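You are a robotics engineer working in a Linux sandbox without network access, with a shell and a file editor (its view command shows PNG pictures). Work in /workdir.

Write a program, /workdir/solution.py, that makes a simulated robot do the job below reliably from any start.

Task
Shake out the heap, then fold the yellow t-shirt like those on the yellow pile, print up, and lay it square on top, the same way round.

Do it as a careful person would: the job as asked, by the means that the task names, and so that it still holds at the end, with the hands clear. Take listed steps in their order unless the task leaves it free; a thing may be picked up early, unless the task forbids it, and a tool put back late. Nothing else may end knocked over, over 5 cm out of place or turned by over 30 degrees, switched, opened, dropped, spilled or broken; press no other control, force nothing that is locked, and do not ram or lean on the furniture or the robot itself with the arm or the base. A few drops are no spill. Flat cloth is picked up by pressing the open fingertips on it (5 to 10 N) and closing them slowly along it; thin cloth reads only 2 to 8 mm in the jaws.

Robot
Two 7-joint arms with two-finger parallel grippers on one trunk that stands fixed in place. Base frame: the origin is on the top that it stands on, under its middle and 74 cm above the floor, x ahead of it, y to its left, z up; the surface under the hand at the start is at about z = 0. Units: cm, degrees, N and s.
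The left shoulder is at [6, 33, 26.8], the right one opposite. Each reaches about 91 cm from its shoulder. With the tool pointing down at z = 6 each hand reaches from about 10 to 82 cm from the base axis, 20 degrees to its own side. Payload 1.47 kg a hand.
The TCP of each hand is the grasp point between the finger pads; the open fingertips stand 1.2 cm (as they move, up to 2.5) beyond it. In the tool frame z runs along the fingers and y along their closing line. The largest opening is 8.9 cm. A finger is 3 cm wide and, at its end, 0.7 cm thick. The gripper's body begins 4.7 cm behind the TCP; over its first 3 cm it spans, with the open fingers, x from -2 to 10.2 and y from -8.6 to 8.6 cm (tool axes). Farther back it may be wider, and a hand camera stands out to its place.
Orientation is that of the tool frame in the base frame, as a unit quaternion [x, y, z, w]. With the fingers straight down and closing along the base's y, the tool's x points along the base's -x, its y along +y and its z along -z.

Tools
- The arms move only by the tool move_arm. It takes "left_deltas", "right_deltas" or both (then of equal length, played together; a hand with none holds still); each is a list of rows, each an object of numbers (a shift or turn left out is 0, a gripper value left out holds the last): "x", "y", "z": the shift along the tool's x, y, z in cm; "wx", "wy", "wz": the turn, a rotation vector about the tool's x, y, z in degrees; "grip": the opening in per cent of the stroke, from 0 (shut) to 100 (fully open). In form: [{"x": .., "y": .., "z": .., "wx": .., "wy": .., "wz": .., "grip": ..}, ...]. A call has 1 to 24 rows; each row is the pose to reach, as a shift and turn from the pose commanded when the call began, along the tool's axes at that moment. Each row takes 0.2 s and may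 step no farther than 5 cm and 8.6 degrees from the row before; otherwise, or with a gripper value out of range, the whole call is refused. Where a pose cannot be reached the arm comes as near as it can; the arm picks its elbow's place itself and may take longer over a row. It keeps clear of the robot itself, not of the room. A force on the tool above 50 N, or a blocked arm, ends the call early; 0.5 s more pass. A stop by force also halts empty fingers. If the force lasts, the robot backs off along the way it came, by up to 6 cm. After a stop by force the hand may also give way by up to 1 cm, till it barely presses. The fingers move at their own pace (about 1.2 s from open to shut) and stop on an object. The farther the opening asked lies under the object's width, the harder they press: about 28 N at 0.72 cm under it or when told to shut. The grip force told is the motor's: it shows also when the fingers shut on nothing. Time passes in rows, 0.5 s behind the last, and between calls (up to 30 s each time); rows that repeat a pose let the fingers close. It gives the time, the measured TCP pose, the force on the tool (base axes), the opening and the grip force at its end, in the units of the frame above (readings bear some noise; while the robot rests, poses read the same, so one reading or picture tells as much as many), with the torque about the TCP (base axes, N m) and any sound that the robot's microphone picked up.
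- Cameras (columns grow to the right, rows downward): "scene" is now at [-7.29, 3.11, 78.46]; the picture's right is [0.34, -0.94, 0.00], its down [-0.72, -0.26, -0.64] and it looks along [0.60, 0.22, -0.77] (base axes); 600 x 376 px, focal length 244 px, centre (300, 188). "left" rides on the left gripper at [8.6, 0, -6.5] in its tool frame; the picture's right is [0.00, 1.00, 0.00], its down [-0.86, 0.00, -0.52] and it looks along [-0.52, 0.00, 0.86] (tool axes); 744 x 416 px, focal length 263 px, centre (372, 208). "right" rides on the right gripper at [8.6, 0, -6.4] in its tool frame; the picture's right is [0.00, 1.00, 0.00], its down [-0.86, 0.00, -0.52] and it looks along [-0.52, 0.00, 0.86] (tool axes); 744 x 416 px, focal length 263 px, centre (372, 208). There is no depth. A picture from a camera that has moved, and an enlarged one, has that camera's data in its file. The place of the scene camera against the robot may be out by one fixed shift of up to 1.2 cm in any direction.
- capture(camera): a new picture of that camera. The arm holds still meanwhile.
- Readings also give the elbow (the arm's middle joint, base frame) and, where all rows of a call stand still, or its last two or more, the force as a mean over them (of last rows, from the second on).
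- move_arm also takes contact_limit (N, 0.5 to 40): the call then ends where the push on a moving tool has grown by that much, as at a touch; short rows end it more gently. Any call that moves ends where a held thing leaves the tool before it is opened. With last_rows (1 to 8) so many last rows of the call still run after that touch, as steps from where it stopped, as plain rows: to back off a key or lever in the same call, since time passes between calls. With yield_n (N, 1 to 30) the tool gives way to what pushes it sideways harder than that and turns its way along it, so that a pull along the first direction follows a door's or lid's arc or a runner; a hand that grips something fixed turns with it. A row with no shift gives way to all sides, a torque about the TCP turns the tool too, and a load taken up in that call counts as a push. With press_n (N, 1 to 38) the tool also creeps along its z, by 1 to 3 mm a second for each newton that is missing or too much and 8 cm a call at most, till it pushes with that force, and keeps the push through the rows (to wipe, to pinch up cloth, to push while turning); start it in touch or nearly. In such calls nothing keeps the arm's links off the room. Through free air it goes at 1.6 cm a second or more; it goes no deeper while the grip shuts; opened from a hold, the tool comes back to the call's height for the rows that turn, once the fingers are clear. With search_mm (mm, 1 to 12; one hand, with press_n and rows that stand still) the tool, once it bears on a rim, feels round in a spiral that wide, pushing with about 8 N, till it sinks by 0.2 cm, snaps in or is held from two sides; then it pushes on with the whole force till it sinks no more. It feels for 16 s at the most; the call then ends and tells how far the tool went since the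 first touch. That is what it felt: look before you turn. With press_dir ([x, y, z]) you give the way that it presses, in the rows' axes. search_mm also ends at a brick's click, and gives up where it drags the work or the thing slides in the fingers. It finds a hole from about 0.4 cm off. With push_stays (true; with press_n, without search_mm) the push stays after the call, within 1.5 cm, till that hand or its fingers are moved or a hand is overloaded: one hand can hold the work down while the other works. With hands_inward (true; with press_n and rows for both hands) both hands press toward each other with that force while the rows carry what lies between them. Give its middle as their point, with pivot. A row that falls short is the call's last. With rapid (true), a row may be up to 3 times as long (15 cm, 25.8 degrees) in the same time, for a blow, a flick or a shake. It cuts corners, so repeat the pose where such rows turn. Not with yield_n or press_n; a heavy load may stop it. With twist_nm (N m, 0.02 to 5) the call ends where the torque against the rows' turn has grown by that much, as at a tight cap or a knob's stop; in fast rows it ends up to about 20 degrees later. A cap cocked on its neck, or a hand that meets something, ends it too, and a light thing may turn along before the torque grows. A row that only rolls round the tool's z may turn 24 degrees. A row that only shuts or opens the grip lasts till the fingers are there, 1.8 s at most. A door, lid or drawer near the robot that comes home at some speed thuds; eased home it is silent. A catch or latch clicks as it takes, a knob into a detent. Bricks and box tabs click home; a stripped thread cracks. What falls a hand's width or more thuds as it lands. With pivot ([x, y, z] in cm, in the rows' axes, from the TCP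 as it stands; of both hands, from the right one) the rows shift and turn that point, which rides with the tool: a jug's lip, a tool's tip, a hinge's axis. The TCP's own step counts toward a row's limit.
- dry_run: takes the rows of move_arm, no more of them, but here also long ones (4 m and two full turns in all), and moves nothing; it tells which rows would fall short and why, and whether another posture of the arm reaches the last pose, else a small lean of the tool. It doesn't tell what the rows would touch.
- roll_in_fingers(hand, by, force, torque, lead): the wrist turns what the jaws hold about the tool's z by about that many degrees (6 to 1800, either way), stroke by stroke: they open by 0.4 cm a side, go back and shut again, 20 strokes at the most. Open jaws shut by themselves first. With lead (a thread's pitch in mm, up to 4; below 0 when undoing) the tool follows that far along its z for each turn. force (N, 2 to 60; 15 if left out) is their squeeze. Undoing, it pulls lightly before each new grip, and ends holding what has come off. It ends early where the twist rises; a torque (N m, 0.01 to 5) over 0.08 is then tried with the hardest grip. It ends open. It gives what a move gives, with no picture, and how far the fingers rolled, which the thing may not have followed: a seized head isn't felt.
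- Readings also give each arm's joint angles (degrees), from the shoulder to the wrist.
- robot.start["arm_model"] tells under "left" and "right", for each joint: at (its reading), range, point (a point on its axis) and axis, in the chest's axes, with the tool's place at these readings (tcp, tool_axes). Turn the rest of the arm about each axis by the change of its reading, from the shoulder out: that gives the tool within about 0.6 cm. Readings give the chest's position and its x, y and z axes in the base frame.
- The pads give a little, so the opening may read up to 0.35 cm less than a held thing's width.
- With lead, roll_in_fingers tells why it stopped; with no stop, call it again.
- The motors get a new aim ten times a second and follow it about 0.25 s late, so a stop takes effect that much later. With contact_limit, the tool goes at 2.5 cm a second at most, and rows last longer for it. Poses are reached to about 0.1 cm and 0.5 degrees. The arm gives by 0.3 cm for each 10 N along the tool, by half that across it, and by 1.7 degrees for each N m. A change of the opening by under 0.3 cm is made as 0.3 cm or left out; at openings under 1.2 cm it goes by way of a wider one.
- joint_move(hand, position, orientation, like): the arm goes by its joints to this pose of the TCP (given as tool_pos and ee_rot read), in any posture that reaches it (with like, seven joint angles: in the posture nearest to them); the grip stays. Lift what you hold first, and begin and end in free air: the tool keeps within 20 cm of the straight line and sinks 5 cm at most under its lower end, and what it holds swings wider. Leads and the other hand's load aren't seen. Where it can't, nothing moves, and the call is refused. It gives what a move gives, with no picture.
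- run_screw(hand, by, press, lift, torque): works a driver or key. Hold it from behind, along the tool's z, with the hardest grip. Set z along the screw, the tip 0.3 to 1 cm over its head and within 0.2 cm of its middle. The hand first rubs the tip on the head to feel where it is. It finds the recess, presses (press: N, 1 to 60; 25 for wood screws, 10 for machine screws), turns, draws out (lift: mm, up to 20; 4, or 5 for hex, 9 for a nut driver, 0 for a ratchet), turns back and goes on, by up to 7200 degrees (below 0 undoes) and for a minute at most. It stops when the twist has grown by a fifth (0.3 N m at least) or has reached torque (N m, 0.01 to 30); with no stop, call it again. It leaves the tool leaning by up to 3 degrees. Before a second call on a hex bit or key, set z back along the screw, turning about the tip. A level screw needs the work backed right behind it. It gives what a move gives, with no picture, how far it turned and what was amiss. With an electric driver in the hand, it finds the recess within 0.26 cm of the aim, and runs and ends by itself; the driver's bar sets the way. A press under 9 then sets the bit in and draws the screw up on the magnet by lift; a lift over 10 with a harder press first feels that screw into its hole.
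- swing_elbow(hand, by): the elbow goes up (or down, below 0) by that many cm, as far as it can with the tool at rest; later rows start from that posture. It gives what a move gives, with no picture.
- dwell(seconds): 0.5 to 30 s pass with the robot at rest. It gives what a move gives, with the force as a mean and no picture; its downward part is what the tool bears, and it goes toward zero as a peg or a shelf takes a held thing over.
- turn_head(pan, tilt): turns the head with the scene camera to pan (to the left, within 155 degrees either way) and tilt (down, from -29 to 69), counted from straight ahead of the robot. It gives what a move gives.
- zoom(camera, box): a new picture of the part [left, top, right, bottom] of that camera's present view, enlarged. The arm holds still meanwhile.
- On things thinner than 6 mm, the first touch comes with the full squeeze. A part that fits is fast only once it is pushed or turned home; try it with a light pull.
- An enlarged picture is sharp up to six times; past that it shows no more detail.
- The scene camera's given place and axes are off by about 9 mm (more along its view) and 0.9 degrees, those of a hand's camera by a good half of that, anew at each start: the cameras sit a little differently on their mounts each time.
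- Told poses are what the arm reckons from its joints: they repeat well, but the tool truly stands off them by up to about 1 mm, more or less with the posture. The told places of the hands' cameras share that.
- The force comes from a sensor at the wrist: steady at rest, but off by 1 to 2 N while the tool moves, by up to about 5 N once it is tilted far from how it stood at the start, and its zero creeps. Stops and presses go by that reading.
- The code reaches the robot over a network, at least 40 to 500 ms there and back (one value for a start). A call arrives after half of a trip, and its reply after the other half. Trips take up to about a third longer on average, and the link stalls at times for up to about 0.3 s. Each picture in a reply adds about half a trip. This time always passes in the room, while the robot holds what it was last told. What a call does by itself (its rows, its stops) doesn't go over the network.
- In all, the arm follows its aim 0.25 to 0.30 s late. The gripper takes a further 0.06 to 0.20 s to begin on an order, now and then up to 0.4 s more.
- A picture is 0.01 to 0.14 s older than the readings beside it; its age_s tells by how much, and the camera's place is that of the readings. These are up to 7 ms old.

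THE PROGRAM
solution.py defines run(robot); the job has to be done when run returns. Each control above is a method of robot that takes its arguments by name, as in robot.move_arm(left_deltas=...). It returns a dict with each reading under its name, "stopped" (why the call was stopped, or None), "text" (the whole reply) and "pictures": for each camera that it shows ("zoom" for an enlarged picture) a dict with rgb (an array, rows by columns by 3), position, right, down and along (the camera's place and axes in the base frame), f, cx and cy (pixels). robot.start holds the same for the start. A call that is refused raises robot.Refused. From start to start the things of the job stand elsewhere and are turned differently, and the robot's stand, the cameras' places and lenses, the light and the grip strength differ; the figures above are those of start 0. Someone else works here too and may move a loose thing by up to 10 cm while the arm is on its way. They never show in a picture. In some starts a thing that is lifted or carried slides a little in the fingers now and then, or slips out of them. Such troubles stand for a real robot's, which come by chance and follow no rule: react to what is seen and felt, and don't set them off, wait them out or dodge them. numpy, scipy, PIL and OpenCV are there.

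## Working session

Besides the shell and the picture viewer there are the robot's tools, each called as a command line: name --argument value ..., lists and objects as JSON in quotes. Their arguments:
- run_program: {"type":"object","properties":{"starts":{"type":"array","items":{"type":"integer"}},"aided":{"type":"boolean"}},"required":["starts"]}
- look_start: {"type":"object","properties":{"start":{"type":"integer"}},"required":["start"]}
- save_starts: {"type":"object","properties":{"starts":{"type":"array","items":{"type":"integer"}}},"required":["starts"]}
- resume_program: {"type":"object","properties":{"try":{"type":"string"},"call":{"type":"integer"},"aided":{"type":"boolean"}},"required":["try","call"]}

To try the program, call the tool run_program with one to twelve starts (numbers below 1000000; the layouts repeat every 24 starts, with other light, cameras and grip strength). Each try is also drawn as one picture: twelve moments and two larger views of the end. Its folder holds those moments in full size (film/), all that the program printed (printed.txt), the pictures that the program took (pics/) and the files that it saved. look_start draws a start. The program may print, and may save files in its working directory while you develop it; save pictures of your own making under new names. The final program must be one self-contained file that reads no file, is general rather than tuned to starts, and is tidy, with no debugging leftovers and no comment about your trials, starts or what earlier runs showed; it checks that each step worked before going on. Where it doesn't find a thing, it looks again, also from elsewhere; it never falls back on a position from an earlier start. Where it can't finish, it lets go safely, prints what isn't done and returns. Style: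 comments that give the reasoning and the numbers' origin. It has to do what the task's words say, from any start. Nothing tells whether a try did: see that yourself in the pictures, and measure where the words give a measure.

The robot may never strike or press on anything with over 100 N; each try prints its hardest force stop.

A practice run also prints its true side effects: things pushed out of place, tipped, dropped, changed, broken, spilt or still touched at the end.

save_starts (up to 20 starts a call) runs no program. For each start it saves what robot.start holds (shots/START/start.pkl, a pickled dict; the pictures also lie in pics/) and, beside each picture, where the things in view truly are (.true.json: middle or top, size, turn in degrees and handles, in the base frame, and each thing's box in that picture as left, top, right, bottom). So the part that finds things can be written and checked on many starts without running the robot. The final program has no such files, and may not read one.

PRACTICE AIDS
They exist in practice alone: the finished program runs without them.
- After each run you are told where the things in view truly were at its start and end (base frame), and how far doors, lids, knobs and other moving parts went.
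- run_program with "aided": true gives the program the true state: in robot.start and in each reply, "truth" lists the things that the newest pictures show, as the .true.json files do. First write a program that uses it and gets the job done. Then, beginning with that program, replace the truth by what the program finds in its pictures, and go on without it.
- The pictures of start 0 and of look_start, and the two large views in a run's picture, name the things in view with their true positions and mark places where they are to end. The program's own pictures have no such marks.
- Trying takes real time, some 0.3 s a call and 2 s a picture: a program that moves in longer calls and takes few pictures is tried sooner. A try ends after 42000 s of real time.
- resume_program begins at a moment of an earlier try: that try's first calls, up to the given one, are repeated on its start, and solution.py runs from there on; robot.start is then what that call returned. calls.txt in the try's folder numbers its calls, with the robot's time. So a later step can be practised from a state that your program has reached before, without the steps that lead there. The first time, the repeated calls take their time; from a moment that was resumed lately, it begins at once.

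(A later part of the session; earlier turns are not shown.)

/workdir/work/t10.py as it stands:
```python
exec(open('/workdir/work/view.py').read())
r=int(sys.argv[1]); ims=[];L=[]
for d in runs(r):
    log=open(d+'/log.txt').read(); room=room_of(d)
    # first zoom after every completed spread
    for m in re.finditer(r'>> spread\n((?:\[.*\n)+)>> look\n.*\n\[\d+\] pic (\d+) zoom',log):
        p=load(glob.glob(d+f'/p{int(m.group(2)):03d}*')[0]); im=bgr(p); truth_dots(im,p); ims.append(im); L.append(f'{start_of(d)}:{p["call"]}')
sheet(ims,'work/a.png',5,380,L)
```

View /workdir/start0/pics/000_scene.png

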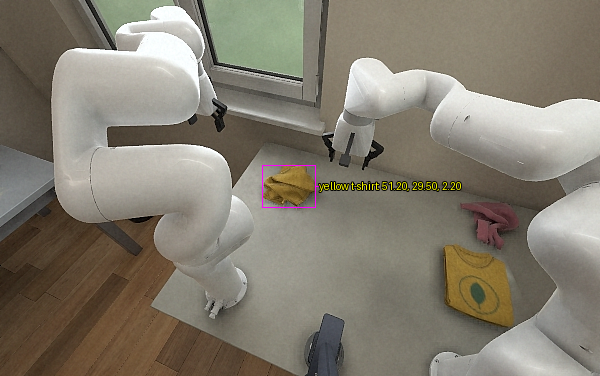

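```bash
cd /workdir; python3 work/t10.py 10; cat work/sheet.py; cat runs/010_start17/log.txt | cut -c1-260 | sed -n 1,200p
```

```text
import sys, cv2, numpy as np
def sheet(files, out, cols=3, w=None, labels=None):
    ims=[]
    for i,f in enumerate(files):
        im=cv2.imread(f) if isinstance(f,str) else f.copy()
        if w: im=cv2.resize(im,(w,int(im.shape[0]*w/im.shape[1])),interpolation=cv2.INTER_AREA)
        if labels: cv2.putText(im,str(labels[i]),(4,16),cv2.FONT_HERSHEY_SIMPLEX,0.55,(0,0,255),2)
        ims.append(im)
    H=max(i.shape[0] for i in ims); W=max(i.shape[1] for i in ims)
    rows=(len(ims)+cols-1)//cols
    S=np.zeros((rows*H,cols*W,3),np.uint8)
    for k,im in enumerate(ims):
        r,c=divmod(k,cols); S[r*H:r*H+im.shape[0],c*W:c*W+im.shape[1]]=im
    cv2.imwrite(out,S)

def topview(p, x0,x1,y0,y1, s=5, z=0):
    """top view: up = +x, left = +y"""
    xs=np.arange(x1,x0,-1/s); ys=np.arange(y1,y0,-1/s)
    X,Y=np.meshgrid(xs,ys,indexing='ij')
    P=np.stack([X,Y,np.full_like(X,z)],-1)-np.array(p['position'])
    d=P@np.array(p['along']); 
    u=p['cx']+p['f']*(P@np.array(p['right']))/np.maximum(d,1e-3); v=p['cy']+p['f']*(P@np.array(p['down']))/np.maximum(d,1e-3)
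    im=cv2.remap(np.ascontiguousarray(p['rgb'][...,::-1]),u.astype('f')-.5,v.astype('f')-.5,cv2.INTER_LINEAR)
    H,W=p['rgb'].shape[:2]
    w=np.clip(np.minimum(np.minimum(u,W-u),np.minimum(v,H-v)),0,None)*(d>0)
    return im,w
def grid(im,x0,x1,y0,y1,s,step=10):
    im=im.copy()
    for x in range(int(np.ceil(x0/step))*step,int(x1),step):
        r=int((x1-x)*s); cv2.line(im,(0,r),(im.shape[1],r),(255,255,0) if x==0 else (90,90,90),1); cv2.putText(im,str(x),(0,r),0,0.4,(0,255,255),1)
    for y in range(int(np.ceil(y0/step))*step,int(y1),step):
        c=int((y1-y)*s); cv2.line(im,(c,0),(c,im.shape[0]),(255,255,0) if y==0 else (90,90,90),1); cv2.putText(im,str(y),(c,12),0,0.4,(0,255,255),1)
    return im
layout 17 {'opening': 28, 'bite': 2.1, 'roll': 35.0, 'carry_anchored': True}
room 0.5 [-16.0, -79.0] [64.0, 41.0]
dry {'stopped': None, 'text': 'left hand would fall short: row 2 (row 2: the arm is stretched; short by 61.6 cm and 0.0 degrees; no clear posture reaches the last pose from here)', 'left hand would fall short': 'row 2 (row 2: the arm is stretched; short by 61.
[2 t=3.5 r=11] move {'rapid': True} L 9 [29.1, 33.0, 32.0, 0.0, -0.2, -0.0] w 4.0 F [-0.4, -0.1, -0.1] el [-0.1, 0.6, -0.1] j [2, -50, -1, 141, -1, 89, 1] R 9 [29.1, -33.0, 32.0, 0.0, -0.1, -0.1] w 4.0 F [0.0, 0.0, 0.0] el [-0.0, 0.2, -0.1] j [0, -50, 0, 141, 
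>> survey
[3] pic 1 left TRUE [[35.8, 20.2, 0.3], [41.9, 21.1, 0.2], [42.3, 13.7, 0.1], [41.1, 33.0, 0.2]] [46.8, 22.4, 0.2] 0.2 6.5
[4] pic 2 right TRUE [[35.8, 20.2, 0.3], [41.9, 21.1, 0.2], [42.3, 13.7, 0.1], [41.1, 33.0, 0.2]] [46.8, 22.4, 0.2] 0.2 6.5
[5 t=6.8 r=22] turn {'pan': -115, 'tilt': 58} 
[6] pic 3 scene TRUE [[35.8, 20.2, 0.3], [41.9, 21.1, 0.2], [42.3, 13.7, 0.1], [41.1, 33.0, 0.2]] [46.8, 22.4, 0.2] 0.2 6.5
[7 t=8.9 r=29] turn {'pan': -55, 'tilt': 58} 
[8] pic 4 scene TRUE [[35.8, 20.2, 0.3], [41.9, 21.1, 0.2], [42.3, 13.7, 0.1], [41.1, 33.0, 0.2]] [46.8, 22.4, 0.2] 0.2 6.5
[9 t=11.0 r=35] turn {'pan': 0, 'tilt': 58} 
[10] pic 5 scene TRUE [[35.8, 20.2, 0.3], [41.9, 21.1, 0.2], [42.3, 13.7, 0.1], [41.1, 33.0, 0.2]] [46.8, 22.4, 0.2] 0.2 6.5
>> measure_packet
>> look_down
[11 t=12.8 r=41] move {'rapid': True} R 4 [17.7, -65.2, 34.8, -60.0, 0.3, 0.2] w 4.0 F [-0.1, -0.3, -0.3] el [-9.2, -4.8, -1.5] j [-26, -32, -32, 121, -16, 87, 7] 
[12] pic 6 right TRUE [[35.8, 20.2, 0.3], [41.9, 21.1, 0.2], [42.3, 13.7, 0.1], [41.1, 33.0, 0.2]] [46.8, 22.4, 0.2] 0.2 6.5
<< measure_packet [14.8, -61.0] -14.1 18.4 21.7 0.9 cpu 0.0
pile truth [{'name': 'folded yellow t-shirt', 'centre': [14.4, -61.2, 3.1], 'size': [18.9, 22.9, 2.1], 'yaw': -104.0, 'tilt': 0, 'foot_top_z': [2.1, 4.2]}, {'name': 'folded yellow t-shirt', 'centre': [15.0, -62.1, 1.0], 'size': [18.9, 22.9, 2.1], 'yaw': -105.0
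places [(np.float64(0.2), -180, [31.0, -1.0]), (np.float64(1.6), -165, [32.0, 6.0]), (np.float64(-6.9), -150, [32.0, -6.0]), (np.float64(2.3), -135, [31.0, -0.0]), (np.float64(2.2), -120, [34.0, -10.0]), (np.float64(0.4), -105, [36.0, -13.0]), (np.float64(-3.2
[13 t=16.6 r=54] move {'rapid': True} L 4 [28.9, 33.0, 32.0, 0.1, 0.2, 0.1] w 4.0 F [-0.2, 0.2, -0.1] el [-0.0, 0.6, -0.0] j [2, -50, -1, 141, -1, 89, 1] R 4 [29.0, -33.0, 31.8, 0.0, -0.5, -0.6] w 4.0 F [0.1, 0.3, 0.3] el [0.0, 0.4, 0.0] j [0, -49, 1, 141, 0, 
>> lay_flat
>> look
[14] pic 7 scene TRUE [[35.8, 20.2, 0.3], [41.9, 21.1, 0.2], [42.3, 13.7, 0.1], [41.1, 33.0, 0.2]] [46.8, 22.4, 0.2] 0.2 6.5
[15] pic 8 zoom TRUE [[35.8, 20.2, 0.3], [41.9, 21.1, 0.2], [42.3, 13.7, 0.1], [41.1, 33.0, 0.2]] [46.8, 22.4, 0.2] 0.2 6.5
   own hem None tips [[53.9, 19.9], [41.2, 33.2], [31.2, 22.6], [49.1, 12.5], [34.3, 27.3], [49.4, 30.0]] area 333.2 print 0
   local [[-0.5, -3.0], [0.5, 3.0], [7.7, 1.1], [-11.0, 6.0]] [0.8, 8.1]
>> shake_out
>> look_down
[16 t=19.2 r=62] move {'rapid': True} L 3 [46.4, 19.9, 27.8, -19.8, -0.1, -0.3] w 4.0 F [-0.1, 0.2, -0.1] el [-0.2, -0.6, 0.0] j [10, -10, 7, 120, 2, 71, -3] 
[17] pic 9 left TRUE [[35.8, 20.2, 0.3], [41.9, 21.1, 0.2], [42.3, 13.7, 0.1], [41.1, 33.0, 0.2]] [46.8, 22.4, 0.2] 0.2 6.5
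   need 2.2
>> take
[18 t=21.7 r=69] move {'rapid': True} L 7 [51.5, 19.4, 12.0, 129.8, 6.2, -7.5] w 4.0 F [-0.3, 0.6, -0.7] el [0.3, 1.2, -0.0] j [-14, 6, 29, 133, 5, 34, 140] 
[19] pic 10 left TRUE [[35.8, 20.2, 0.3], [41.9, 21.1, 0.2], [42.3, 13.7, 0.1], [41.1, 33.0, 0.2]] [46.8, 22.4, 0.2] 0.2 6.5
   realign [51.6, 19.4] [-0.5, 0.8] 1.0
[20 t=24.2 r=119] move  L 3 [51.2, 20.1, 3.8, 130.0, 6.5, -7.6] w 4.0 F [-0.3, 0.3, 0.1] el [0.7, 3.1, -0.2] j [-10, 17, 24, 136, -2, 20, 144] 
[21 t=26.7 r=236] move {'press_n': 7} L 2 [51.4, 20.0, 3.0, 129.9, 6.5, -7.5] w 0.2 F [-1.5, 0.2, 5.8] el [0.7, 3.3, -0.3] j [-9, 19, 22, 136, -4, 19, 145] 
>> trail
[22 t=28.8 r=305] move {'rapid': True} L 7 [30.6, 5.6, 65.6, 98.3, 14.6, -25.1] w 0.2 F [-0.6, 0.1, -0.6] el [-2.7, -4.8, -0.4] j [-2, -20, 24, 68, 26, 104, 133] 
[23 t=31.7 r=381] move {'rapid': True} L 8 [30.6, 5.1, 66.1, 98.0, 15.0, -24.7] w 0.2 F [0.1, -0.2, -0.6] el [-2.7, -4.4, -0.4] j [-2, -18, 26, 65, 25, 105, 134] 
[24 t=33.1 r=416] move {'rapid': True} L 3 [26.0, -12.2, 57.0, 80.6, 4.4, -23.5] w 0.2 F [0.4, -0.1, -0.9] el [-1.2, -0.7, -0.1] j [4, -4, 55, 70, 11, 90, 142] 
[25 t=37.0 r=533] move  L 16 [40.0, 40.0, 11.9, 158.2, 9.2, -3.6] w 0.2 F [0.3, -0.4, -0.4] el [0.7, -2.3, -0.2] j [-28, -19, 16, 158, 19, 34, 130] 
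>> look
[26] pic 11 scene TRUE [[28.6, 8.4, 0.2], [32.8, -3.1, 0.2], [36.9, 9.5, 3.2], [31.7, 36.2, 0.1]] [41.2, 34.4, 4.2] 0.4 10.1
[27] pic 12 zoom TRUE [[28.6, 8.4, 0.2], [32.8, -3.1, 0.2], [36.9, 9.5, 3.2], [31.7, 36.2, 0.1]] [41.2, 34.4, 4.2] 0.4 10.2
   need 3.2
>> take
[28 t=39.3 r=607] move {'rapid': True} R 4 [33.1, -2.6, 11.9, -21.8, 0.3, -0.5] w 4.0 F [0.1, 0.3, 0.4] el [-1.2, 0.9, -0.0] j [-3, -4, 52, 139, 3, 44, 68] 
[29] pic 13 right TRUE [[28.6, 8.4, 0.2], [32.8, -3.1, 0.2], [36.9, 9.5, 3.2], [31.7, 36.2, 0.1]] [41.2, 34.4, 4.2] 0.4 10.1
   realign [33.1, -2.6] [-1.2, 1.2] 1.0
[30 t=40.8 r=657] move  R 3 [31.9, -1.3, 3.8, -22.3, -0.1, 0.2] w 4.0 F [0.3, -0.2, 0.2] el [4.1, -3.5, -0.6] j [3, 14, 46, 141, -20, 30, 88] 
[31 t=42.7 r=712] move {'press_n': 7} R 2 [31.9, -1.3, 3.3, -22.3, 0.1, 0.3] w 0.0 F [0.2, 0.0, 0.3] el [4.3, -3.7, -0.6] j [4, 15, 45, 141, -22, 30, 89] 
<< TROUBLE take the right hand holds no cloth
<< TROUBLE shake_out the right hand holds no cloth
>> recover
[32 t=45.6 r=755] move  L 7 [40.1, 40.0, 21.0, 158.2, 9.2, -3.6] w 4.0 F [0.0, -0.1, -0.4] el [1.1, -3.5, -0.3] j [-30, -30, 14, 149, 16, 53, 132] R 7 [31.9, -1.4, 12.3, -22.3, 0.1, 0.3] w 4.0 F [0.2, 0.1, 0.0] el [-1.5, 1.2, -0.1] j [-3, -5, 54, 139, 6, 44, 6
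[33 t=47.9 r=761] move {'rapid': True} L 8 [28.9, 33.0, 32.0, -0.2, 0.2, -0.2] w 4.0 F [0.3, 0.0, 0.1] el [0.4, 5.0, -0.3] j [12, -51, -8, 141, -6, 89, 8] R 8 [29.0, -33.0, 31.9, 0.3, -0.0, 0.1] w 4.0 F [0.0, 0.0, 0.2] el [0.0, 0.1, -0.1] j [0, -50, 0, 141, 0,
>> look
[34] pic 14 scene TRUE [[28.6, 8.4, 0.2], [32.8, -3.0, 0.2], [36.9, 9.5, 3.1], [31.7, 36.2, 0.1]] [40.7, 34.0, 0.2] 0.4 4.6
[35] pic 15 zoom TRUE [[28.6, 8.4, 0.2], [32.8, -3.0, 0.2], [36.9, 9.5, 3.1], [31.7, 36.2, 0.1]] [40.7, 34.0, 0.2] 0.4 4.6
   own hem None tips [[45.1, 29.6], [40.0, -2.1], [44.7, 39.1], [31.0, 35.7], [32.4, -3.8], [25.4, 10.2], [41.7, 42.0]] area 555.8 print 0
   local [[-3.6, 4.9], [3.6, -4.9], [4.1, 8.2], [-8.2, 32.5]] [1.0, 32.8]
>> shake_out
>> look_down
[36 t=49.6 r=767] move {'rapid': True} L 2 [40.1, 17.2, 27.8, -19.7, -0.4, 0.3] w 4.0 F [0.7, -0.5, 0.8] el [-0.1, -0.3, -0.0] j [23, -19, 1, 128, 0, 72, 5] 
[37] pic 16 left TRUE [[28.6, 8.4, 0.2], [32.8, -3.0, 0.2], [36.9, 9.5, 3.1], [31.7, 36.2, 0.1]] [40.7, 34.0, 0.2] 0.4 4.6
   need 3.4
>> take
[38 t=51.9 r=774] move {'rapid': True} L 6 [38.4, -1.3, 12.1, -135.4, -0.0, -0.3] w 4.0 F [-0.3, -0.2, -0.3] el [0.4, 0.4, -0.0] j [39, 9, 8, 126, -1, 46, -88] 
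[39] pic 17 left TRUE [[28.6, 8.4, 0.2], [32.8, -3.0, 0.2], [36.9, 9.5, 3.1], [31.7, 36.2, 0.1]] [40.7, 34.0, 0.2] 0.4 4.6
   realign [38.5, -1.2] [-1.5, 0.0] 1.0
[40 t=53.4 r=788] move  L 3 [37.0, -1.1, 3.8, -134.6, 0.3, -0.0] w 4.0 F [0.1, -0.1, 0.0] el [0.6, 0.5, -0.0] j [42, 17, 5, 131, -3, 32, -84] 
[41 t=55.8 r=874] move {'press_n': 7} L 2 [37.1, -1.2, 2.9, -134.6, 0.5, -0.0] w 0.2 F [-1.4, 0.9, 6.8] el [0.6, 0.6, -0.1] j [42, 18, 5, 131, -4, 31, -84] 
>> trail
[42 t=57.7 r=951] move {'rapid': True} L 6 [40.3, -2.0, 65.5, -133.7, 27.7, -28.2] w 0.2 F [0.9, -0.4, -1.8] el [-0.3, -0.4, -0.1] j [37, -8, 7, 70, 2, 79, -89] 
[43 t=60.5 r=1043] move {'rapid': True} L 8 [39.9, -2.0, 66.1, -134.2, 28.1, -28.9] w 0.2 F [0.0, 0.0, -0.9] el [-0.3, -0.3, 0.0] j [39, -9, 5, 69, 2, 79, -89] 
[44 t=62.6 r=1106] move {'rapid': True} L 3 [40.0, -19.9, 57.2, -145.8, 21.4, -33.8] w 0.2 F [0.2, -0.1, -0.7] el [0.7, 0.4, -0.0] j [46, 10, 14, 65, -3, 65, -87] 
[45 t=67.4 r=1293] move  L 16 [39.8, 33.8, 11.8, -86.7, -0.1, 0.1] w 0.2 F [-0.2, -0.2, -0.2] el [-0.1, 2.2, -0.1] j [14, -16, -15, 153, -6, 43, -83] 
>> look
[46] pic 18 scene TRUE [[37.7, 15.6, 3.9], [39.2, 29.9, 6.2], [34.5, 4.2, 0.1], [48.9, 2.3, 0.1]] [38.2, -2.1, 2.7] 0.4 10.3
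[47] pic 19 zoom TRUE [[37.6, 15.6, 3.9], [39.2, 29.9, 6.2], [34.5, 4.2, 0.1], [48.9, 2.3, 0.1]] [38.2, -2.1, 2.7] 0.4 10.3
   need 3.2
>> take
[48 t=69.5 r=1374] move {'rapid': True} R 4 [39.9, -6.0, 12.1, -19.8, -0.3, 0.2] w 4.0 F [0.0, 0.2, -0.2] el [0.5, -0.6, -0.0] j [0, 3, 39, 134, -2, 45, 60] 
[49] pic 20 right TRUE [[37.7, 15.6, 3.9], [39.2, 29.9, 6.2], [34.5, 4.2, 0.1], [48.9, 2.3, 0.1]] [38.2, -2.1, 2.7] 0.4 10.3
   realign [39.8, -6.2] [-1.8, 1.5] 1.0
[50 t=71.0 r=1432] move  R 3 [38.2, -4.7, 3.8, -20.0, 0.3, -0.1] w 4.0 F [0.2, 0.3, 0.3] el [2.9, -3.4, -0.4] j [6, 15, 34, 137, -17, 31, 74] 
[51 t=73.9 r=1560] move {'press_n': 7} R 2 [38.2, -4.6, 2.9, -20.1, 0.4, 0.3] w 0.4 F [-0.4, -0.8, 7.3] el [3.2, -3.7, -0.4] j [6, 17, 33, 137, -19, 29, 75] 
[52 t=76.1 r=1664] move  L 7 [39.8, 33.8, 20.9, -86.5, 0.1, 0.1] w 4.0 F [-0.1, 0.1, -0.7] el [-0.0, 3.2, -0.3] j [13, -26, -13, 144, -7, 61, -82] 
[53 t=77.8 r=1731] move {'rapid': True} L 4 [29.1, 33.0, 32.1, 0.3, -0.2, 0.1] w 4.0 F [0.2, 0.3, 0.1] el [0.1, -2.9, -0.2] j [-8, -50, 5, 141, 3, 89, -4] 
>> trail
[54 t=79.9 r=1807] move {'rapid': True} R 6 [39.9, -1.8, 65.8, -15.7, 25.6, 23.6] w 0.4 F [-0.3, 0.6, -0.3] el [-1.6, 2.1, -0.2] j [0, -10, 33, 65, 10, 89, 53] 
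[55 t=82.6 r=1882] move {'rapid': True} R 8 [40.1, -2.0, 66.0, -15.9, 25.9, 23.3] w 0.4 F [0.0, 0.4, -0.4] el [-1.4, 1.9, -0.2] j [0, -9, 33, 64, 9, 89, 53] 
[56 t=84.7 r=1938] move {'rapid': True} R 3 [40.0, 16.0, 57.2, -3.2, 20.1, 28.8] w 0.3 F [0.2, 0.5, -0.7] el [2.2, -1.3, -0.2] j [15, 10, 49, 65, -12, 73, 64] 
[57 t=89.3 r=2086] move  R 16 [40.1, -37.9, 11.8, -66.6, 0.2, 0.3] w 0.3 F [0.1, 0.3, 0.1] el [0.3, 1.9, -0.1] j [-23, -15, 15, 152, 6, 43, 54] 
>> look
[58] pic 21 scene TRUE [[46.8, -4.9, 1.4], [43.3, -2.6, 0.2], [29.0, -19.3, 0.9], [38.8, -28.9, 0.1]] [40.0, -35.6, 8.4] 0.4 11.1
[59] pic 22 zoom TRUE [[46.8, -4.9, 1.4], [43.3, -2.6, 0.2], [29.0, -19.3, 0.9], [38.8, -28.9, 0.1]] [40.0, -35.6, 8.4] 0.4 11.1
>> spread_plan
   need 4.2
<< spread_plan [[37.4, -0.7, 2.6, -162.2, 9.5, 3.1], [49.0, 19.6, 3.4, -166.4, 9.7, 2.4]] [[40.1, -37.9, 11.8, -66.6, 0.2, 0.3], [49.0, -20.6, 3.4, -70.7, 0.0, 0.0]] cpu 0.2
>> take
[60 t=92.4 r=2173] move {'rapid': True} L 8 [37.3, -0.8, 12.2, -162.6, 9.7, 2.9] w 4.0 F [0.0, 0.7, -0.2] el [0.7, 0.6, -0.0] j [34, 5, 16, 132, -16, 41, -100] 
[61] pic 23 left TRUE [[46.8, -4.9, 1.4], [43.3, -2.6, 0.2], [29.0, -19.3, 0.9], [38.8, -28.9, 0.1]] [40.0, -35.7, 8.4] 0.4 11.1
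   realign [37.4, -0.7] [-1.5, 0.5] 1.0
[62 t=94.1 r=2220] move  L 3 [36.0, -0.2, 3.7, -162.0, 9.6, 3.0] w 4.0 F [-0.2, 0.1, 0.2] el [1.9, 1.7, -0.0] j [36, 15, 14, 136, -28, 28, -89] 
[63 t=96.8 r=2295] move {'press_n': 7} L 2 [36.2, -0.2, 2.9, -162.0, 9.7, 2.7] w 0.2 F [-0.9, 1.5, 6.4] el [2.0, 1.8, -0.1] j [36, 16, 13, 136, -29, 27, -88] 
>> spread
[64 t=99.5 r=2395] move {'rapid': True} L 6 [31.5, 18.2, 50.3, -166.0, 9.5, 2.8] w 0.2 F [-0.2, 0.1, -0.6] el [-1.1, -1.4, -0.1] j [29, -31, 4, 100, -5, 104, -134] R 6 [31.7, -19.4, 50.5, -70.6, -0.3, -0.2] w 0.3 F [0.3, 0.3, -0.2] el [-2.6, 8.9, -1.0] j [-18,
[65 t=101.1 r=2449] move  L 1 [31.5, 19.6, 50.6, -166.6, 9.9, 2.2] w 0.2 F [0.1, -0.2, -0.6] el [-0.6, -0.9, -0.1] j [29, -32, 3, 101, -6, 104, -136] R 1 [31.4, -20.5, 50.7, -70.7, 0.0, 0.3] w 0.3 F [0.2, 0.5, -0.2] el [-2.3, 9.0, -1.1] j [-18, -31, 24, 94, 13
[66 t=102.2 r=2476] move  L 1 [31.5, 20.9, 50.6, -166.6, 9.5, 2.6] w 0.2 F [0.0, -0.2, -0.3] el [-0.4, -0.5, -0.0] j [29, -33, 2, 101, -6, 104, -138] R 1 [31.5, -21.9, 50.6, -70.6, 0.1, -0.3] w 0.3 F [0.1, 0.5, -0.1] el [-2.0, 8.8, -0.9] j [-18, -31, 22, 95, 1
[67 t=103.1 r=2500] move  L 1 [31.5, 22.2, 50.6, -166.2, 10.0, 2.0] w 0.2 F [0.3, -0.7, -0.1] el [0.0, -0.0, -0.1] j [29, -34, 0, 103, -7, 104, -139] R 1 [31.5, -23.1, 50.6, -70.9, 0.1, 0.2] w 0.3 F [0.1, 1.1, -0.2] el [-1.6, 8.5, -0.9] j [-18, -32, 21, 95, 12
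[68 t=104.0 r=2521] move  L 1 [31.5, 23.3, 50.6, -166.0, 9.6, 2.5] w 0.2 F [-0.3, -2.0, -0.2] el [0.3, 0.5, 0.0] j [29, -35, -1, 103, -7, 105, -140] R 1 [31.5, -24.4, 50.6, -70.8, -0.3, -0.2] w 0.3 F [0.1, 2.2, 0.1] el [-1.2, 8.0, -0.7] j [-18, -31, 20, 95, 11
[69 t=107.2 r=2595] move {'rapid': True} L 8 [31.5, 22.9, 50.5, -166.6, 9.7, 2.4] w 0.2 F [0.2, -0.8, -0.5] el [0.5, 0.8, -0.0] j [31, -35, -2, 103, -8, 105, -139] R 8 [31.5, -23.8, 50.5, -70.8, 0.2, -0.1] w 0.3 F [0.1, 1.2, -0.1] el [-1.4, 8.5, -0.8] j [-18, 
[70 t=108.9 r=2636] move {'rapid': True} L 4 [8.0, 22.8, 40.6, -166.4, 9.8, 2.3] w 0.2 F [0.1, -0.4, 0.0] el [-27.8, -9.9, -4.7] j [34, -74, 15, 130, 7, 117, -124] R 4 [8.0, -23.8, 40.6, -70.6, 0.0, -0.0] w 0.3 F [0.3, 1.2, 0.0] el [-21.7, 29.8, -5.0] j [-9, -
[71 t=112.2 r=2705] move  L 13 [49.0, 22.7, 3.4, -166.5, 9.7, 2.4] w 0.2 F [-0.7, -0.7, 1.2] el [-0.1, -0.2, -0.0] j [20, 12, -6, 142, -12, 17, -141] R 13 [49.0, -23.6, 3.5, -71.0, -0.1, 0.3] w 0.3 F [-0.2, 0.9, 1.8] el [1.5, -7.9, -1.2] j [-36, 22, 47, 134, -
[72 t=114.3 r=2738] move  L 7 [48.9, 22.8, 12.4, -166.5, 9.8, 2.3] w 4.0 F [0.2, 0.2, 0.1] el [0.0, 0.1, -0.1] j [19, -2, -4, 140, -9, 33, -144] R 7 [48.9, -23.6, 12.4, -71.0, 0.1, 0.2] w 4.0 F [0.2, -0.1, 0.1] el [0.4, -2.1, -0.1] j [-46, 5, 59, 132, -6, 45, 
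[73 t=116.6 r=2746] move {'rapid': True} L 8 [29.1, 32.9, 32.1, 0.0, 0.2, 0.1] w 4.0 F [0.5, 0.0, 0.3] el [0.4, -5.8, -0.4] j [-15, -51, 9, 141, 7, 89, -9] R 8 [29.1, -33.0, 32.0, 0.2, -0.0, 0.5] w 4.0 F [0.0, 0.0, 0.3] el [1.1, 8.6, -0.8] j [-23, -52, 13, 141
>> look
[74] pic 24 scene TRUE [[32.6, 6.8, 0.8], [45.5, 15.7, 0.2], [31.3, -6.3, 0.6], [36.7, -15.1, 0.1]] [48.3, -20.8, 1.5] 0.5 3.8
[75] pic 25 zoom TRUE [[32.6, 6.8, 0.8], [45.5, 15.7, 0.2], [31.3, -6.3, 0.6], [36.7, -15.1, 0.1]] [48.3, -20.8, 1.5] 0.5 3.8
   own hem None tips [[51.3, 19.7], [51.7, -26.8], [30.1, -0.2], [32.0, -6.1]] area 725.8 print 0
   local [[7.1, 3.4], [-7.1, -3.4], [10.4, 16.1], [6.4, 25.7]] [-4.2, 33.1]
>> spread_plan
   need 2.6
<< spread_plan [[50.0, 18.7, 2.6, -66.2, 0.0, 0.0], [49.0, 14.5, 3.4, -21.6, 0.0, 0.0]] [[31.7, 0.1, 2.6, -79.2, 0.0, 0.0], [49.0, -15.5, 3.4, -34.6, 0.0, 0.0]] cpu 0.2
>> take
[76 t=119.6 r=2756] move {'rapid': True} L 4 [49.9, 18.6, 11.9, -66.1, -0.4, 0.1] w 4.0 F [0.1, 0.0, -0.1] el [0.4, 1.3, -0.0] j [-2, 8, 20, 127, -4, 46, -46] R 4 [31.6, -0.1, 11.8, -79.2, -0.3, -0.4] w 4.0 F [0.2, 0.2, 0.2] el [-17.5, 16.4, -13.1] j [-43, -58
[77] pic 26 left TRUE [[32.6, 6.8, 0.8], [45.5, 15.7, 0.2], [31.3, -6.3, 0.6], [36.7, -15.1, 0.1]] [48.3, -20.8, 1.5] 0.5 3.8
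   realign [50.0, 18.7] [-0.8, -0.5] 1.0
[78] pic 27 right TRUE [[32.6, 6.8, 0.8], [45.5, 15.7, 0.2], [31.3, -6.3, 0.6], [36.7, -15.1, 0.1]] [48.3, -20.8, 1.5] 0.5 3.8
   realign [31.7, 0.1] [-0.2, 0.8] 1.0
[79 t=122.2 r=2790] move  L 3 [49.2, 18.2, 3.7, -66.1, 0.0, -0.0] w 4.0 F [-0.1, 0.1, -0.1] el [0.9, 2.6, -0.2] j [1, 18, 18, 131, -10, 32, -40] R 3 [31.5, 0.9, 3.9, -79.2, 0.0, -0.0] w 4.0 F [0.2, 0.3, 0.3] el [-19.9, 13.7, -13.5] j [-48, -60, 98, 132, 71, 65
[80 t=128.2 r=2935] move {'press_n': 7} L 2 [49.4, 18.2, 2.9, -66.1, 0.1, 0.1] w 0.2 F [-2.1, 0.6, 7.0] el [0.9, 2.8, -0.2] j [1, 19, 17, 131, -11, 31, -39] R 2 [31.6, 0.9, 2.7, -79.3, 0.1, 0.2] w 0.4 F [-0.5, 0.1, 6.9] el [-20.2, 13.4, -13.5] j [-49, -60, 100
>> spread
[81 t=130.1 r=2971] move {'rapid': True} L 6 [31.5, 12.3, 50.1, -22.0, -0.2, -0.4] w 0.2 F [0.6, 0.0, -1.3] el [-3.4, -5.8, -0.7] j [-4, -23, 28, 90, 12, 111, 4] R 6 [31.4, -12.7, 50.4, -34.8, 0.3, -0.2] w 0.4 F [0.1, 0.1, 0.1] el [-4.7, 11.8, -2.2] j [-30, -3
[82 t=130.9 r=2985] move  L 1 [31.4, 13.1, 50.8, -21.7, 0.0, -0.0] w 0.2 F [-0.2, -0.1, -0.1] el [-3.2, -5.8, -0.6] j [-4, -23, 27, 88, 11, 112, 4] R 1 [31.5, -14.2, 50.6, -34.4, -0.5, -0.2] w 0.4 F [0.2, 0.7, 0.0] el [-4.2, 11.5, -2.1] j [-30, -31, 38, 88, 20
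[83 t=131.9 r=3000] move  L 1 [31.5, 14.4, 50.6, -21.3, 0.0, -0.0] w 0.2 F [-0.2, -1.4, -0.6] el [-3.2, -6.0, -0.6] j [-4, -24, 25, 90, 11, 112, 2] R 1 [31.5, -15.4, 50.6, -34.4, -0.0, 0.4] w 0.4 F [0.0, 1.8, -0.1] el [-3.9, 11.9, -2.1] j [-29, -32, 35, 90, 20
[84 t=134.3 r=3036] move {'rapid': True} L 8 [31.5, 14.1, 50.6, -21.7, 0.2, 0.3] w 0.2 F [-0.1, -0.8, -0.5] el [-3.1, -5.7, -0.6] j [-2, -24, 25, 90, 10, 112, 3] R 8 [31.5, -15.1, 50.6, -34.6, 0.3, -0.2] w 0.4 F [0.3, 0.8, -0.1] el [-4.1, 11.8, -2.0] j [-29, -
[85 t=136.5 r=3071] move {'rapid': True} L 4 [8.1, 14.0, 40.6, -21.6, -0.1, -0.3] w 0.2 F [0.1, -1.0, -0.3] el [-23.1, -18.2, -6.7] j [8, -68, 24, 124, 26, 119, 10] R 4 [8.0, -15.0, 40.6, -34.6, 0.1, -0.0] w 0.4 F [0.5, 1.0, -0.1] el [-24.1, 27.8, -10.1] j [-1
[86 t=139.8 r=3127] move  L 13 [49.0, 14.0, 3.4, -21.9, -0.1, 0.2] w 0.3 F [-0.1, -1.1, 0.8] el [3.2, 7.7, -1.3] j [-19, 26, 42, 127, -29, 37, 23] R 13 [48.9, -15.1, 3.3, -34.6, -0.1, -0.1] w 0.4 F [-0.2, 1.3, 1.5] el [-7.6, 16.6, -7.1] j [-92, -46, 112, 125, 
[87 t=142.7 r=3155] move  L 7 [48.9, 14.1, 12.4, -21.8, 0.0, 0.2] w 4.0 F [0.3, 0.0, -0.5] el [2.0, 4.4, -0.4] j [-26, 13, 52, 126, -14, 48, 12] R 7 [48.9, -15.1, 12.3, -34.6, 0.1, -0.0] w 4.0 F [0.3, 0.2, 0.1] el [-5.8, 16.3, -6.3] j [-82, -40, 96, 124, 46, 6
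[88 t=145.3 r=3160] move {'rapid': True} L 5 [29.0, 33.0, 32.0, -0.1, -0.2, 0.1] w 4.0 F [0.4, 0.0, -0.2] el [1.5, -10.5, -1.2] j [-27, -53, 16, 141, 13, 91, -17] R 5 [29.1, -33.0, 32.0, -0.5, -0.3, 0.0] w 4.0 F [0.3, 0.3, 0.2] el [3.7, 15.6, -2.7] j [-40, -56
>> look
[89] pic 28 scene TRUE [[46.3, -9.6, 0.6], [47.2, 7.1, 1.6], [21.0, 6.4, 2.4], [30.4, -12.3, 0.1]] [19.8, -2.0, 1.2] 0.6 4.5
[90] pic 29 zoom TRUE [[46.3, -9.6, 0.6], [47.2, 7.1, 1.6], [21.0, 6.4, 2.4], [30.4, -12.3, 0.1]] [19.8, -2.0, 1.2] 0.6 4.5
   own hem ([52.4, -2.1], 182, np.float64(28.5)) tips [[52.9, -16.3], [23.3, 11.2], [47.8, 13.0], [51.9, 12.1], [17.9, -7.3]] area 832.1 print 128
   local [[-8.3, 0.8], [8.3, -0.8], [8.7, 25.4], [-10.3, 16.8]] [0.4, 27.0]
>> spread_plan
   need 2.7
<< spread_plan [[50.7, 11.0, 2.6, -47.5, 0.0, 0.0], [49.0, 14.5, 3.4, -50.3, 0.0, 0.0]] [[52.0, -15.1, 2.6, 37.3, 0.0, 0.0], [49.0, -15.5, 3.4, 34.5, 0.0, 0.0]] cpu 0.2
>> take
[91 t=148.8 r=3168] move {'rapid': True} L 4 [50.8, 11.1, 12.1, -47.2, 0.3, -0.1] w 4.0 F [-0.1, 0.4, 0.0] el [2.6, 5.2, -0.7] j [-17, 18, 45, 119, -17, 49, -9] R 4 [51.8, -14.9, 12.0, 37.2, 0.3, -0.0] w 4.0 F [0.1, 0.1, 0.0] el [3.7, -8.6, -1.8] j [-36, 24, 6
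[92] pic 30 left TRUE [[46.3, -9.6, 0.6], [47.2, 7.1, 1.6], [21.0, 6.4, 2.4], [30.4, -12.3, 0.1]] [19.8, -2.0, 1.2] 0.6 4.5
   realign [50.7, 11.0] [-1.5, 0.2] 1.0
[93] pic 31 right TRUE [[46.3, -9.6, 0.6], [47.2, 7.1, 1.6], [21.0, 6.4, 2.4], [30.4, -12.3, 0.1]] [19.8, -2.0, 1.2] 0.6 4.5
   realign [52.0, -15.1] [-2.0, 0.8] 1.0
[94 t=150.8 r=3178] move  L 3 [49.2, 11.3, 3.8, -47.6, -0.3, -0.0] w 4.0 F [0.4, -0.2, -0.2] el [3.4, 6.9, -1.2] j [-12, 26, 39, 124, -26, 38, -2] R 3 [49.9, -14.4, 3.8, 37.6, -0.1, 0.1] w 4.0 F [0.5, 0.1, 0.1] el [4.2, -10.2, -2.4] j [-27, 31, 51, 125, -37, 4
[95 t=152.8 r=3218] move {'press_n': 7} L 2 [49.2, 11.1, 3.0, -47.6, 0.1, -0.3] w 0.4 F [-1.0, 0.5, 7.5] el [3.5, 7.1, -1.2] j [-11, 27, 38, 124, -27, 37, -2] R 2 [50.0, -14.3, 3.2, 37.6, 0.1, 0.0] w 0.4 F [-0.9, -0.6, 6.4] el [4.2, -10.4, -2.5] j [-26, 32, 50
>> spread
[96 t=155.7 r=3274] move {'rapid': True} L 6 [31.6, 12.0, 50.3, -50.2, -0.1, 0.4] w 0.4 F [0.0, -0.1, -0.7] el [-4.3, -8.1, -1.2] j [-17, -25, 36, 88, 16, 112, -28] R 6 [31.7, -13.3, 50.4, 34.6, -0.4, -0.1] w 0.4 F [0.5, 0.4, 0.0] el [-4.4, 12.5, -2.4] j [-34,
[97 t=156.6 r=3290] move  L 1 [31.5, 13.4, 50.7, -50.3, -0.0, -0.4] w 0.4 F [-0.1, -3.0, -0.7] el [-3.9, -8.4, -1.2] j [-17, -26, 33, 89, 16, 113, -30] R 1 [31.5, -14.3, 50.6, 34.7, 0.1, 0.5] w 0.4 F [0.3, 3.2, -0.2] el [-4.2, 12.9, -2.5] j [-33, -33, 38, 89, 
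[98 t=159.1 r=3335] move {'rapid': True} L 8 [31.6, 12.5, 50.5, -50.3, -0.1, 0.0] w 0.4 F [0.1, -0.9, -0.3] el [-4.2, -8.1, -1.2] j [-17, -26, 35, 88, 16, 113, -29] R 8 [31.6, -13.5, 50.6, 34.3, 0.2, -0.2] w 0.4 F [0.3, 0.7, -0.2] el [-4.4, 12.8, -2.5] j [-34,
[99 t=161.3 r=3383] move {'rapid': True} L 4 [8.0, 12.4, 40.6, -50.3, -0.1, 0.0] w 0.4 F [0.3, -0.2, -0.3] el [-24.0, -21.3, -8.9] j [-1, -70, 27, 121, 30, 123, -24] R 4 [7.9, -13.3, 40.6, 34.6, -0.1, -0.0] w 0.4 F [0.3, 0.6, -0.1] el [-24.1, 27.7, -11.2] j [-
[100 t=165.4 r=3477] move  L 13 [48.9, 12.3, 3.4, -50.7, 0.1, 0.3] w 0.4 F [-0.1, -0.2, 1.1] el [-5.8, -11.3, -3.2] j [-100, -34, 125, 124, 42, 42, -54] R 13 [49.0, -13.4, 3.5, 34.6, -0.1, -0.0] w 0.4 F [-0.1, 0.3, 0.6] el [-9.3, 18.5, -9.8] j [-88, -54, 107, 
[101 t=167.5 r=3514] move  L 7 [48.9, 12.3, 12.4, -50.8, 0.1, 0.3] w 4.0 F [0.4, -0.4, 0.2] el [-4.3, -9.5, -2.1] j [-88, -24, 110, 123, 29, 52, -46] R 7 [49.0, -13.3, 12.5, 34.6, 0.0, 0.0] w 4.0 F [0.4, 0.1, 0.0] el [-7.0, 18.5, -8.8] j [-81, -48, 94, 121, 53
[102 t=170.0 r=3522] move {'rapid': True} L 4 [29.0, 33.0, 32.0, 0.3, -0.2, -0.2] w 4.0 F [-0.1, -0.1, -0.3] el [4.5, -16.9, -3.4] j [-44, -58, 25, 140, 21, 95, -28] R 4 [29.0, -33.0, 32.0, -0.2, 0.1, -0.2] w 4.0 F [0.1, 0.0, 0.1] el [8.2, 22.1, -6.0] j [-58, 
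>> look
[103] pic 32 scene TRUE [[46.3, -8.5, 1.3], [46.8, 8.4, 1.7], [20.9, 10.1, 1.5], [28.7, -10.0, 0.1]] [18.2, 1.2, 1.5] 0.6 4.1
[104] pic 33 zoom TRUE [[46.3, -8.5, 1.3], [46.8, 8.4, 1.7], [20.9, 10.1, 1.5], [28.7, -10.0, 0.1]] [18.2, 1.2, 1.5] 0.6 4.1
   own hem None tips [[51.8, -14.8], [22.9, 14.3], [48.7, 14.6], [18.0, 0.2]] area 844.8 print 100
   local [[-8.5, -0.0], [8.5, 0.0], [9.3, 26.0], [-10.5, 17.5]] [0.3, 28.4]
>> spread_plan
   need 3.3
<< spread_plan [[49.1, 13.0, 2.6, -176.5, 10.0, 0.6], [49.0, 14.5, 3.4, -180.0, 10.0, 0.0]] [[50.7, -13.6, 2.6, 40.6, 0.0, 0.0], [49.0, -15.5, 3.4, 37.1, 0.0, 0.0]] cpu 0.2
>> take
[105 t=174.1 r=3532] move {'rapid': True} L 9 [49.1, 13.0, 12.1, -176.5, 10.0, 0.6] w 4.0 F [-0.2, 0.4, -0.4] el [1.0, 2.1, -0.1] j [-16, 6, 42, 133, -16, 34, -138] R 9 [50.6, -13.5, 12.0, 40.7, 0.1, 0.1] w 4.0 F [0.1, 0.1, -0.1] el [-6.3, 17.1, -7.4] j [-86, 
[106] pic 34 left TRUE [[46.3, -8.5, 1.3], [46.8, 8.4, 1.7], [20.9, 10.1, 1.5], [28.7, -10.0, 0.1]] [18.2, 1.2, 1.5] 0.6 4.1
   realign [49.1, 13.0] [-2.0, 0.8] 1.0
[107] pic 35 right TRUE [[46.3, -8.5, 1.3], [46.8, 8.4, 1.7], [20.9, 10.1, 1.5], [28.7, -10.0, 0.1]] [18.2, 1.2, 1.5] 0.6 4.1
   realign [50.7, -13.6] [-2.0, 0.8] 1.0
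[108 t=176.7 r=3556] move  L 3 [47.2, 13.7, 3.8, -176.5, 10.3, 0.7] w 4.0 F [-0.1, 0.2, 0.0] el [2.3, 4.9, -0.5] j [-9, 17, 33, 138, -37, 23, -122] R 3 [48.7, -12.9, 3.8, 40.7, 0.1, 0.1] w 4.0 F [0.3, 0.0, 0.3] el [-8.6, 17.1, -8.0] j [-89, -48, 110, 123, 60, 
[109 t=179.0 r=3597] move {'press_n': 7} L 2 [47.5, 13.6, 3.0, -176.5, 10.3, 0.5] w 0.3 F [-1.3, -0.3, 5.1] el [2.4, 5.2, -0.5] j [-8, 18, 31, 137, -39, 22, -120] R 2 [48.9, -12.8, 3.2, 40.7, 0.1, 0.1] w 0.4 F [-0.7, -0.4, 7.7] el [-8.7, 17.1, -7.9] j [-89, -4
>> spread
[110 t=180.9 r=3634] move {'rapid': True} L 6 [31.5, 12.8, 50.3, -179.8, 9.6, 0.0] w 0.3 F [0.2, 0.3, -0.6] el [-5.7, -9.8, -1.6] j [-8, -33, 29, 97, 12, 103, -158] R 6 [31.6, -13.6, 50.3, 37.0, -0.2, -0.1] w 0.4 F [0.1, 0.3, -0.5] el [-3.7, 17.5, -4.5] j [-50
[111 t=181.8 r=3647] move  L 1 [31.5, 13.8, 50.7, -180.0, 10.2, 0.0] w 0.3 F [-0.2, -3.1, -0.3] el [-5.5, -9.8, -1.5] j [-8, -34, 27, 98, 12, 103, -160] R 1 [31.5, -14.9, 50.7, 37.1, -0.3, 0.1] w 0.4 F [0.4, 3.3, 0.2] el [-3.2, 17.3, -4.3] j [-49, -40, 40, 88,
[112 t=184.5 r=3687] move {'rapid': True} L 8 [31.5, 13.0, 50.6, -180.3, 10.0, -0.0] w 0.3 F [-0.6, -0.5, -0.6] el [-5.7, -9.8, -1.6] j [-8, -33, 28, 97, 12, 103, -159] R 8 [31.5, -13.9, 50.6, 37.1, 0.2, -0.3] w 0.4 F [0.3, 0.8, -0.2] el [-3.7, 17.5, -4.5] j [
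[113 t=186.1 r=3708] move {'rapid': True} L 4 [8.0, 12.7, 40.5, -179.9, 9.8, 0.1] w 0.3 F [0.2, -0.4, -0.4] el [-29.0, -17.7, -10.5] j [7, -74, 27, 124, 26, 115, -149] R 4 [8.0, -13.8, 40.5, 37.2, 0.1, 0.0] w 0.4 F [0.4, 0.5, 0.0] el [-22.6, 33.7, -13.3] j [-2
[114 t=189.8 r=3765] move  L 13 [49.3, 12.9, 3.7, -179.8, 10.2, 0.1] w 0.3 F [-0.9, -0.7, 0.2] el [3.9, 8.4, -1.5] j [-22, 25, 45, 132, -48, 28, -118] R 13 [49.0, -13.8, 3.4, 37.2, -0.1, -0.0] w 0.4 F [-0.7, 0.3, 2.5] el [-10.3, 20.8, -13.5] j [-86, -63, 102, 
[115 t=192.7 r=3796] move  L 7 [49.1, 12.9, 12.5, -179.8, 10.1, 0.1] w 4.0 F [0.2, 0.2, 0.0] el [2.1, 4.0, -0.4] j [-37, 10, 64, 133, -23, 36, -137] R 7 [49.0, -13.8, 12.3, 37.2, -0.1, -0.0] w 4.0 F [0.3, 0.0, 0.0] el [-7.2, 21.5, -12.6] j [-81, -58, 90, 120, 
[116 t=195.3 r=3802] move {'rapid': True} L 9 [29.0, 33.0, 32.0, 0.0, 0.3, -0.5] w 4.0 F [-0.3, 0.5, -0.1] el [8.3, -21.7, -5.8] j [-58, -64, 30, 139, 27, 100, -38] R 9 [28.9, -32.9, 32.0, -0.0, 0.2, 0.2] w 4.0 F [0.4, 0.1, 0.0] el [10.6, 24.0, -7.4] j [-64, -
>> look
[117] pic 36 scene TRUE [[47.1, -9.5, 0.8], [48.6, 7.6, 0.9], [19.5, 8.6, 1.3], [26.3, -11.8, 0.1]] [17.6, 1.0, 1.0] 0.6 4.2
[118] pic 37 zoom TRUE [[47.1, -9.5, 0.8], [48.6, 7.6, 0.9], [19.5, 8.6, 1.3], [26.3, -11.8, 0.1]] [17.6, 1.0, 1.0] 0.6 4.2
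   own hem ([52.7, -1.9], 176, np.float64(28.2)) tips [[51.7, -16.0], [53.6, 12.2], [21.0, 13.2], [17.0, -0.2], [17.0, -7.5]] area 911.2 print 92
   local [[-8.6, 0.4], [8.6, -0.4], [8.5, 28.7], [-11.7, 21.1]] [0.8, 30.3]
>> spread_plan
   need 1.8
<< spread_plan [[52.3, 11.3, 2.6, -41.6, 7.5, -6.6], [49.0, 14.5, 3.4, -38.4, 7.8, -6.2]] [[50.8, -14.6, 2.6, 44.4, 0.0, 0.0], [49.0, -15.5, 3.4, 47.6, 0.0, 0.0]] cpu 0.2
```

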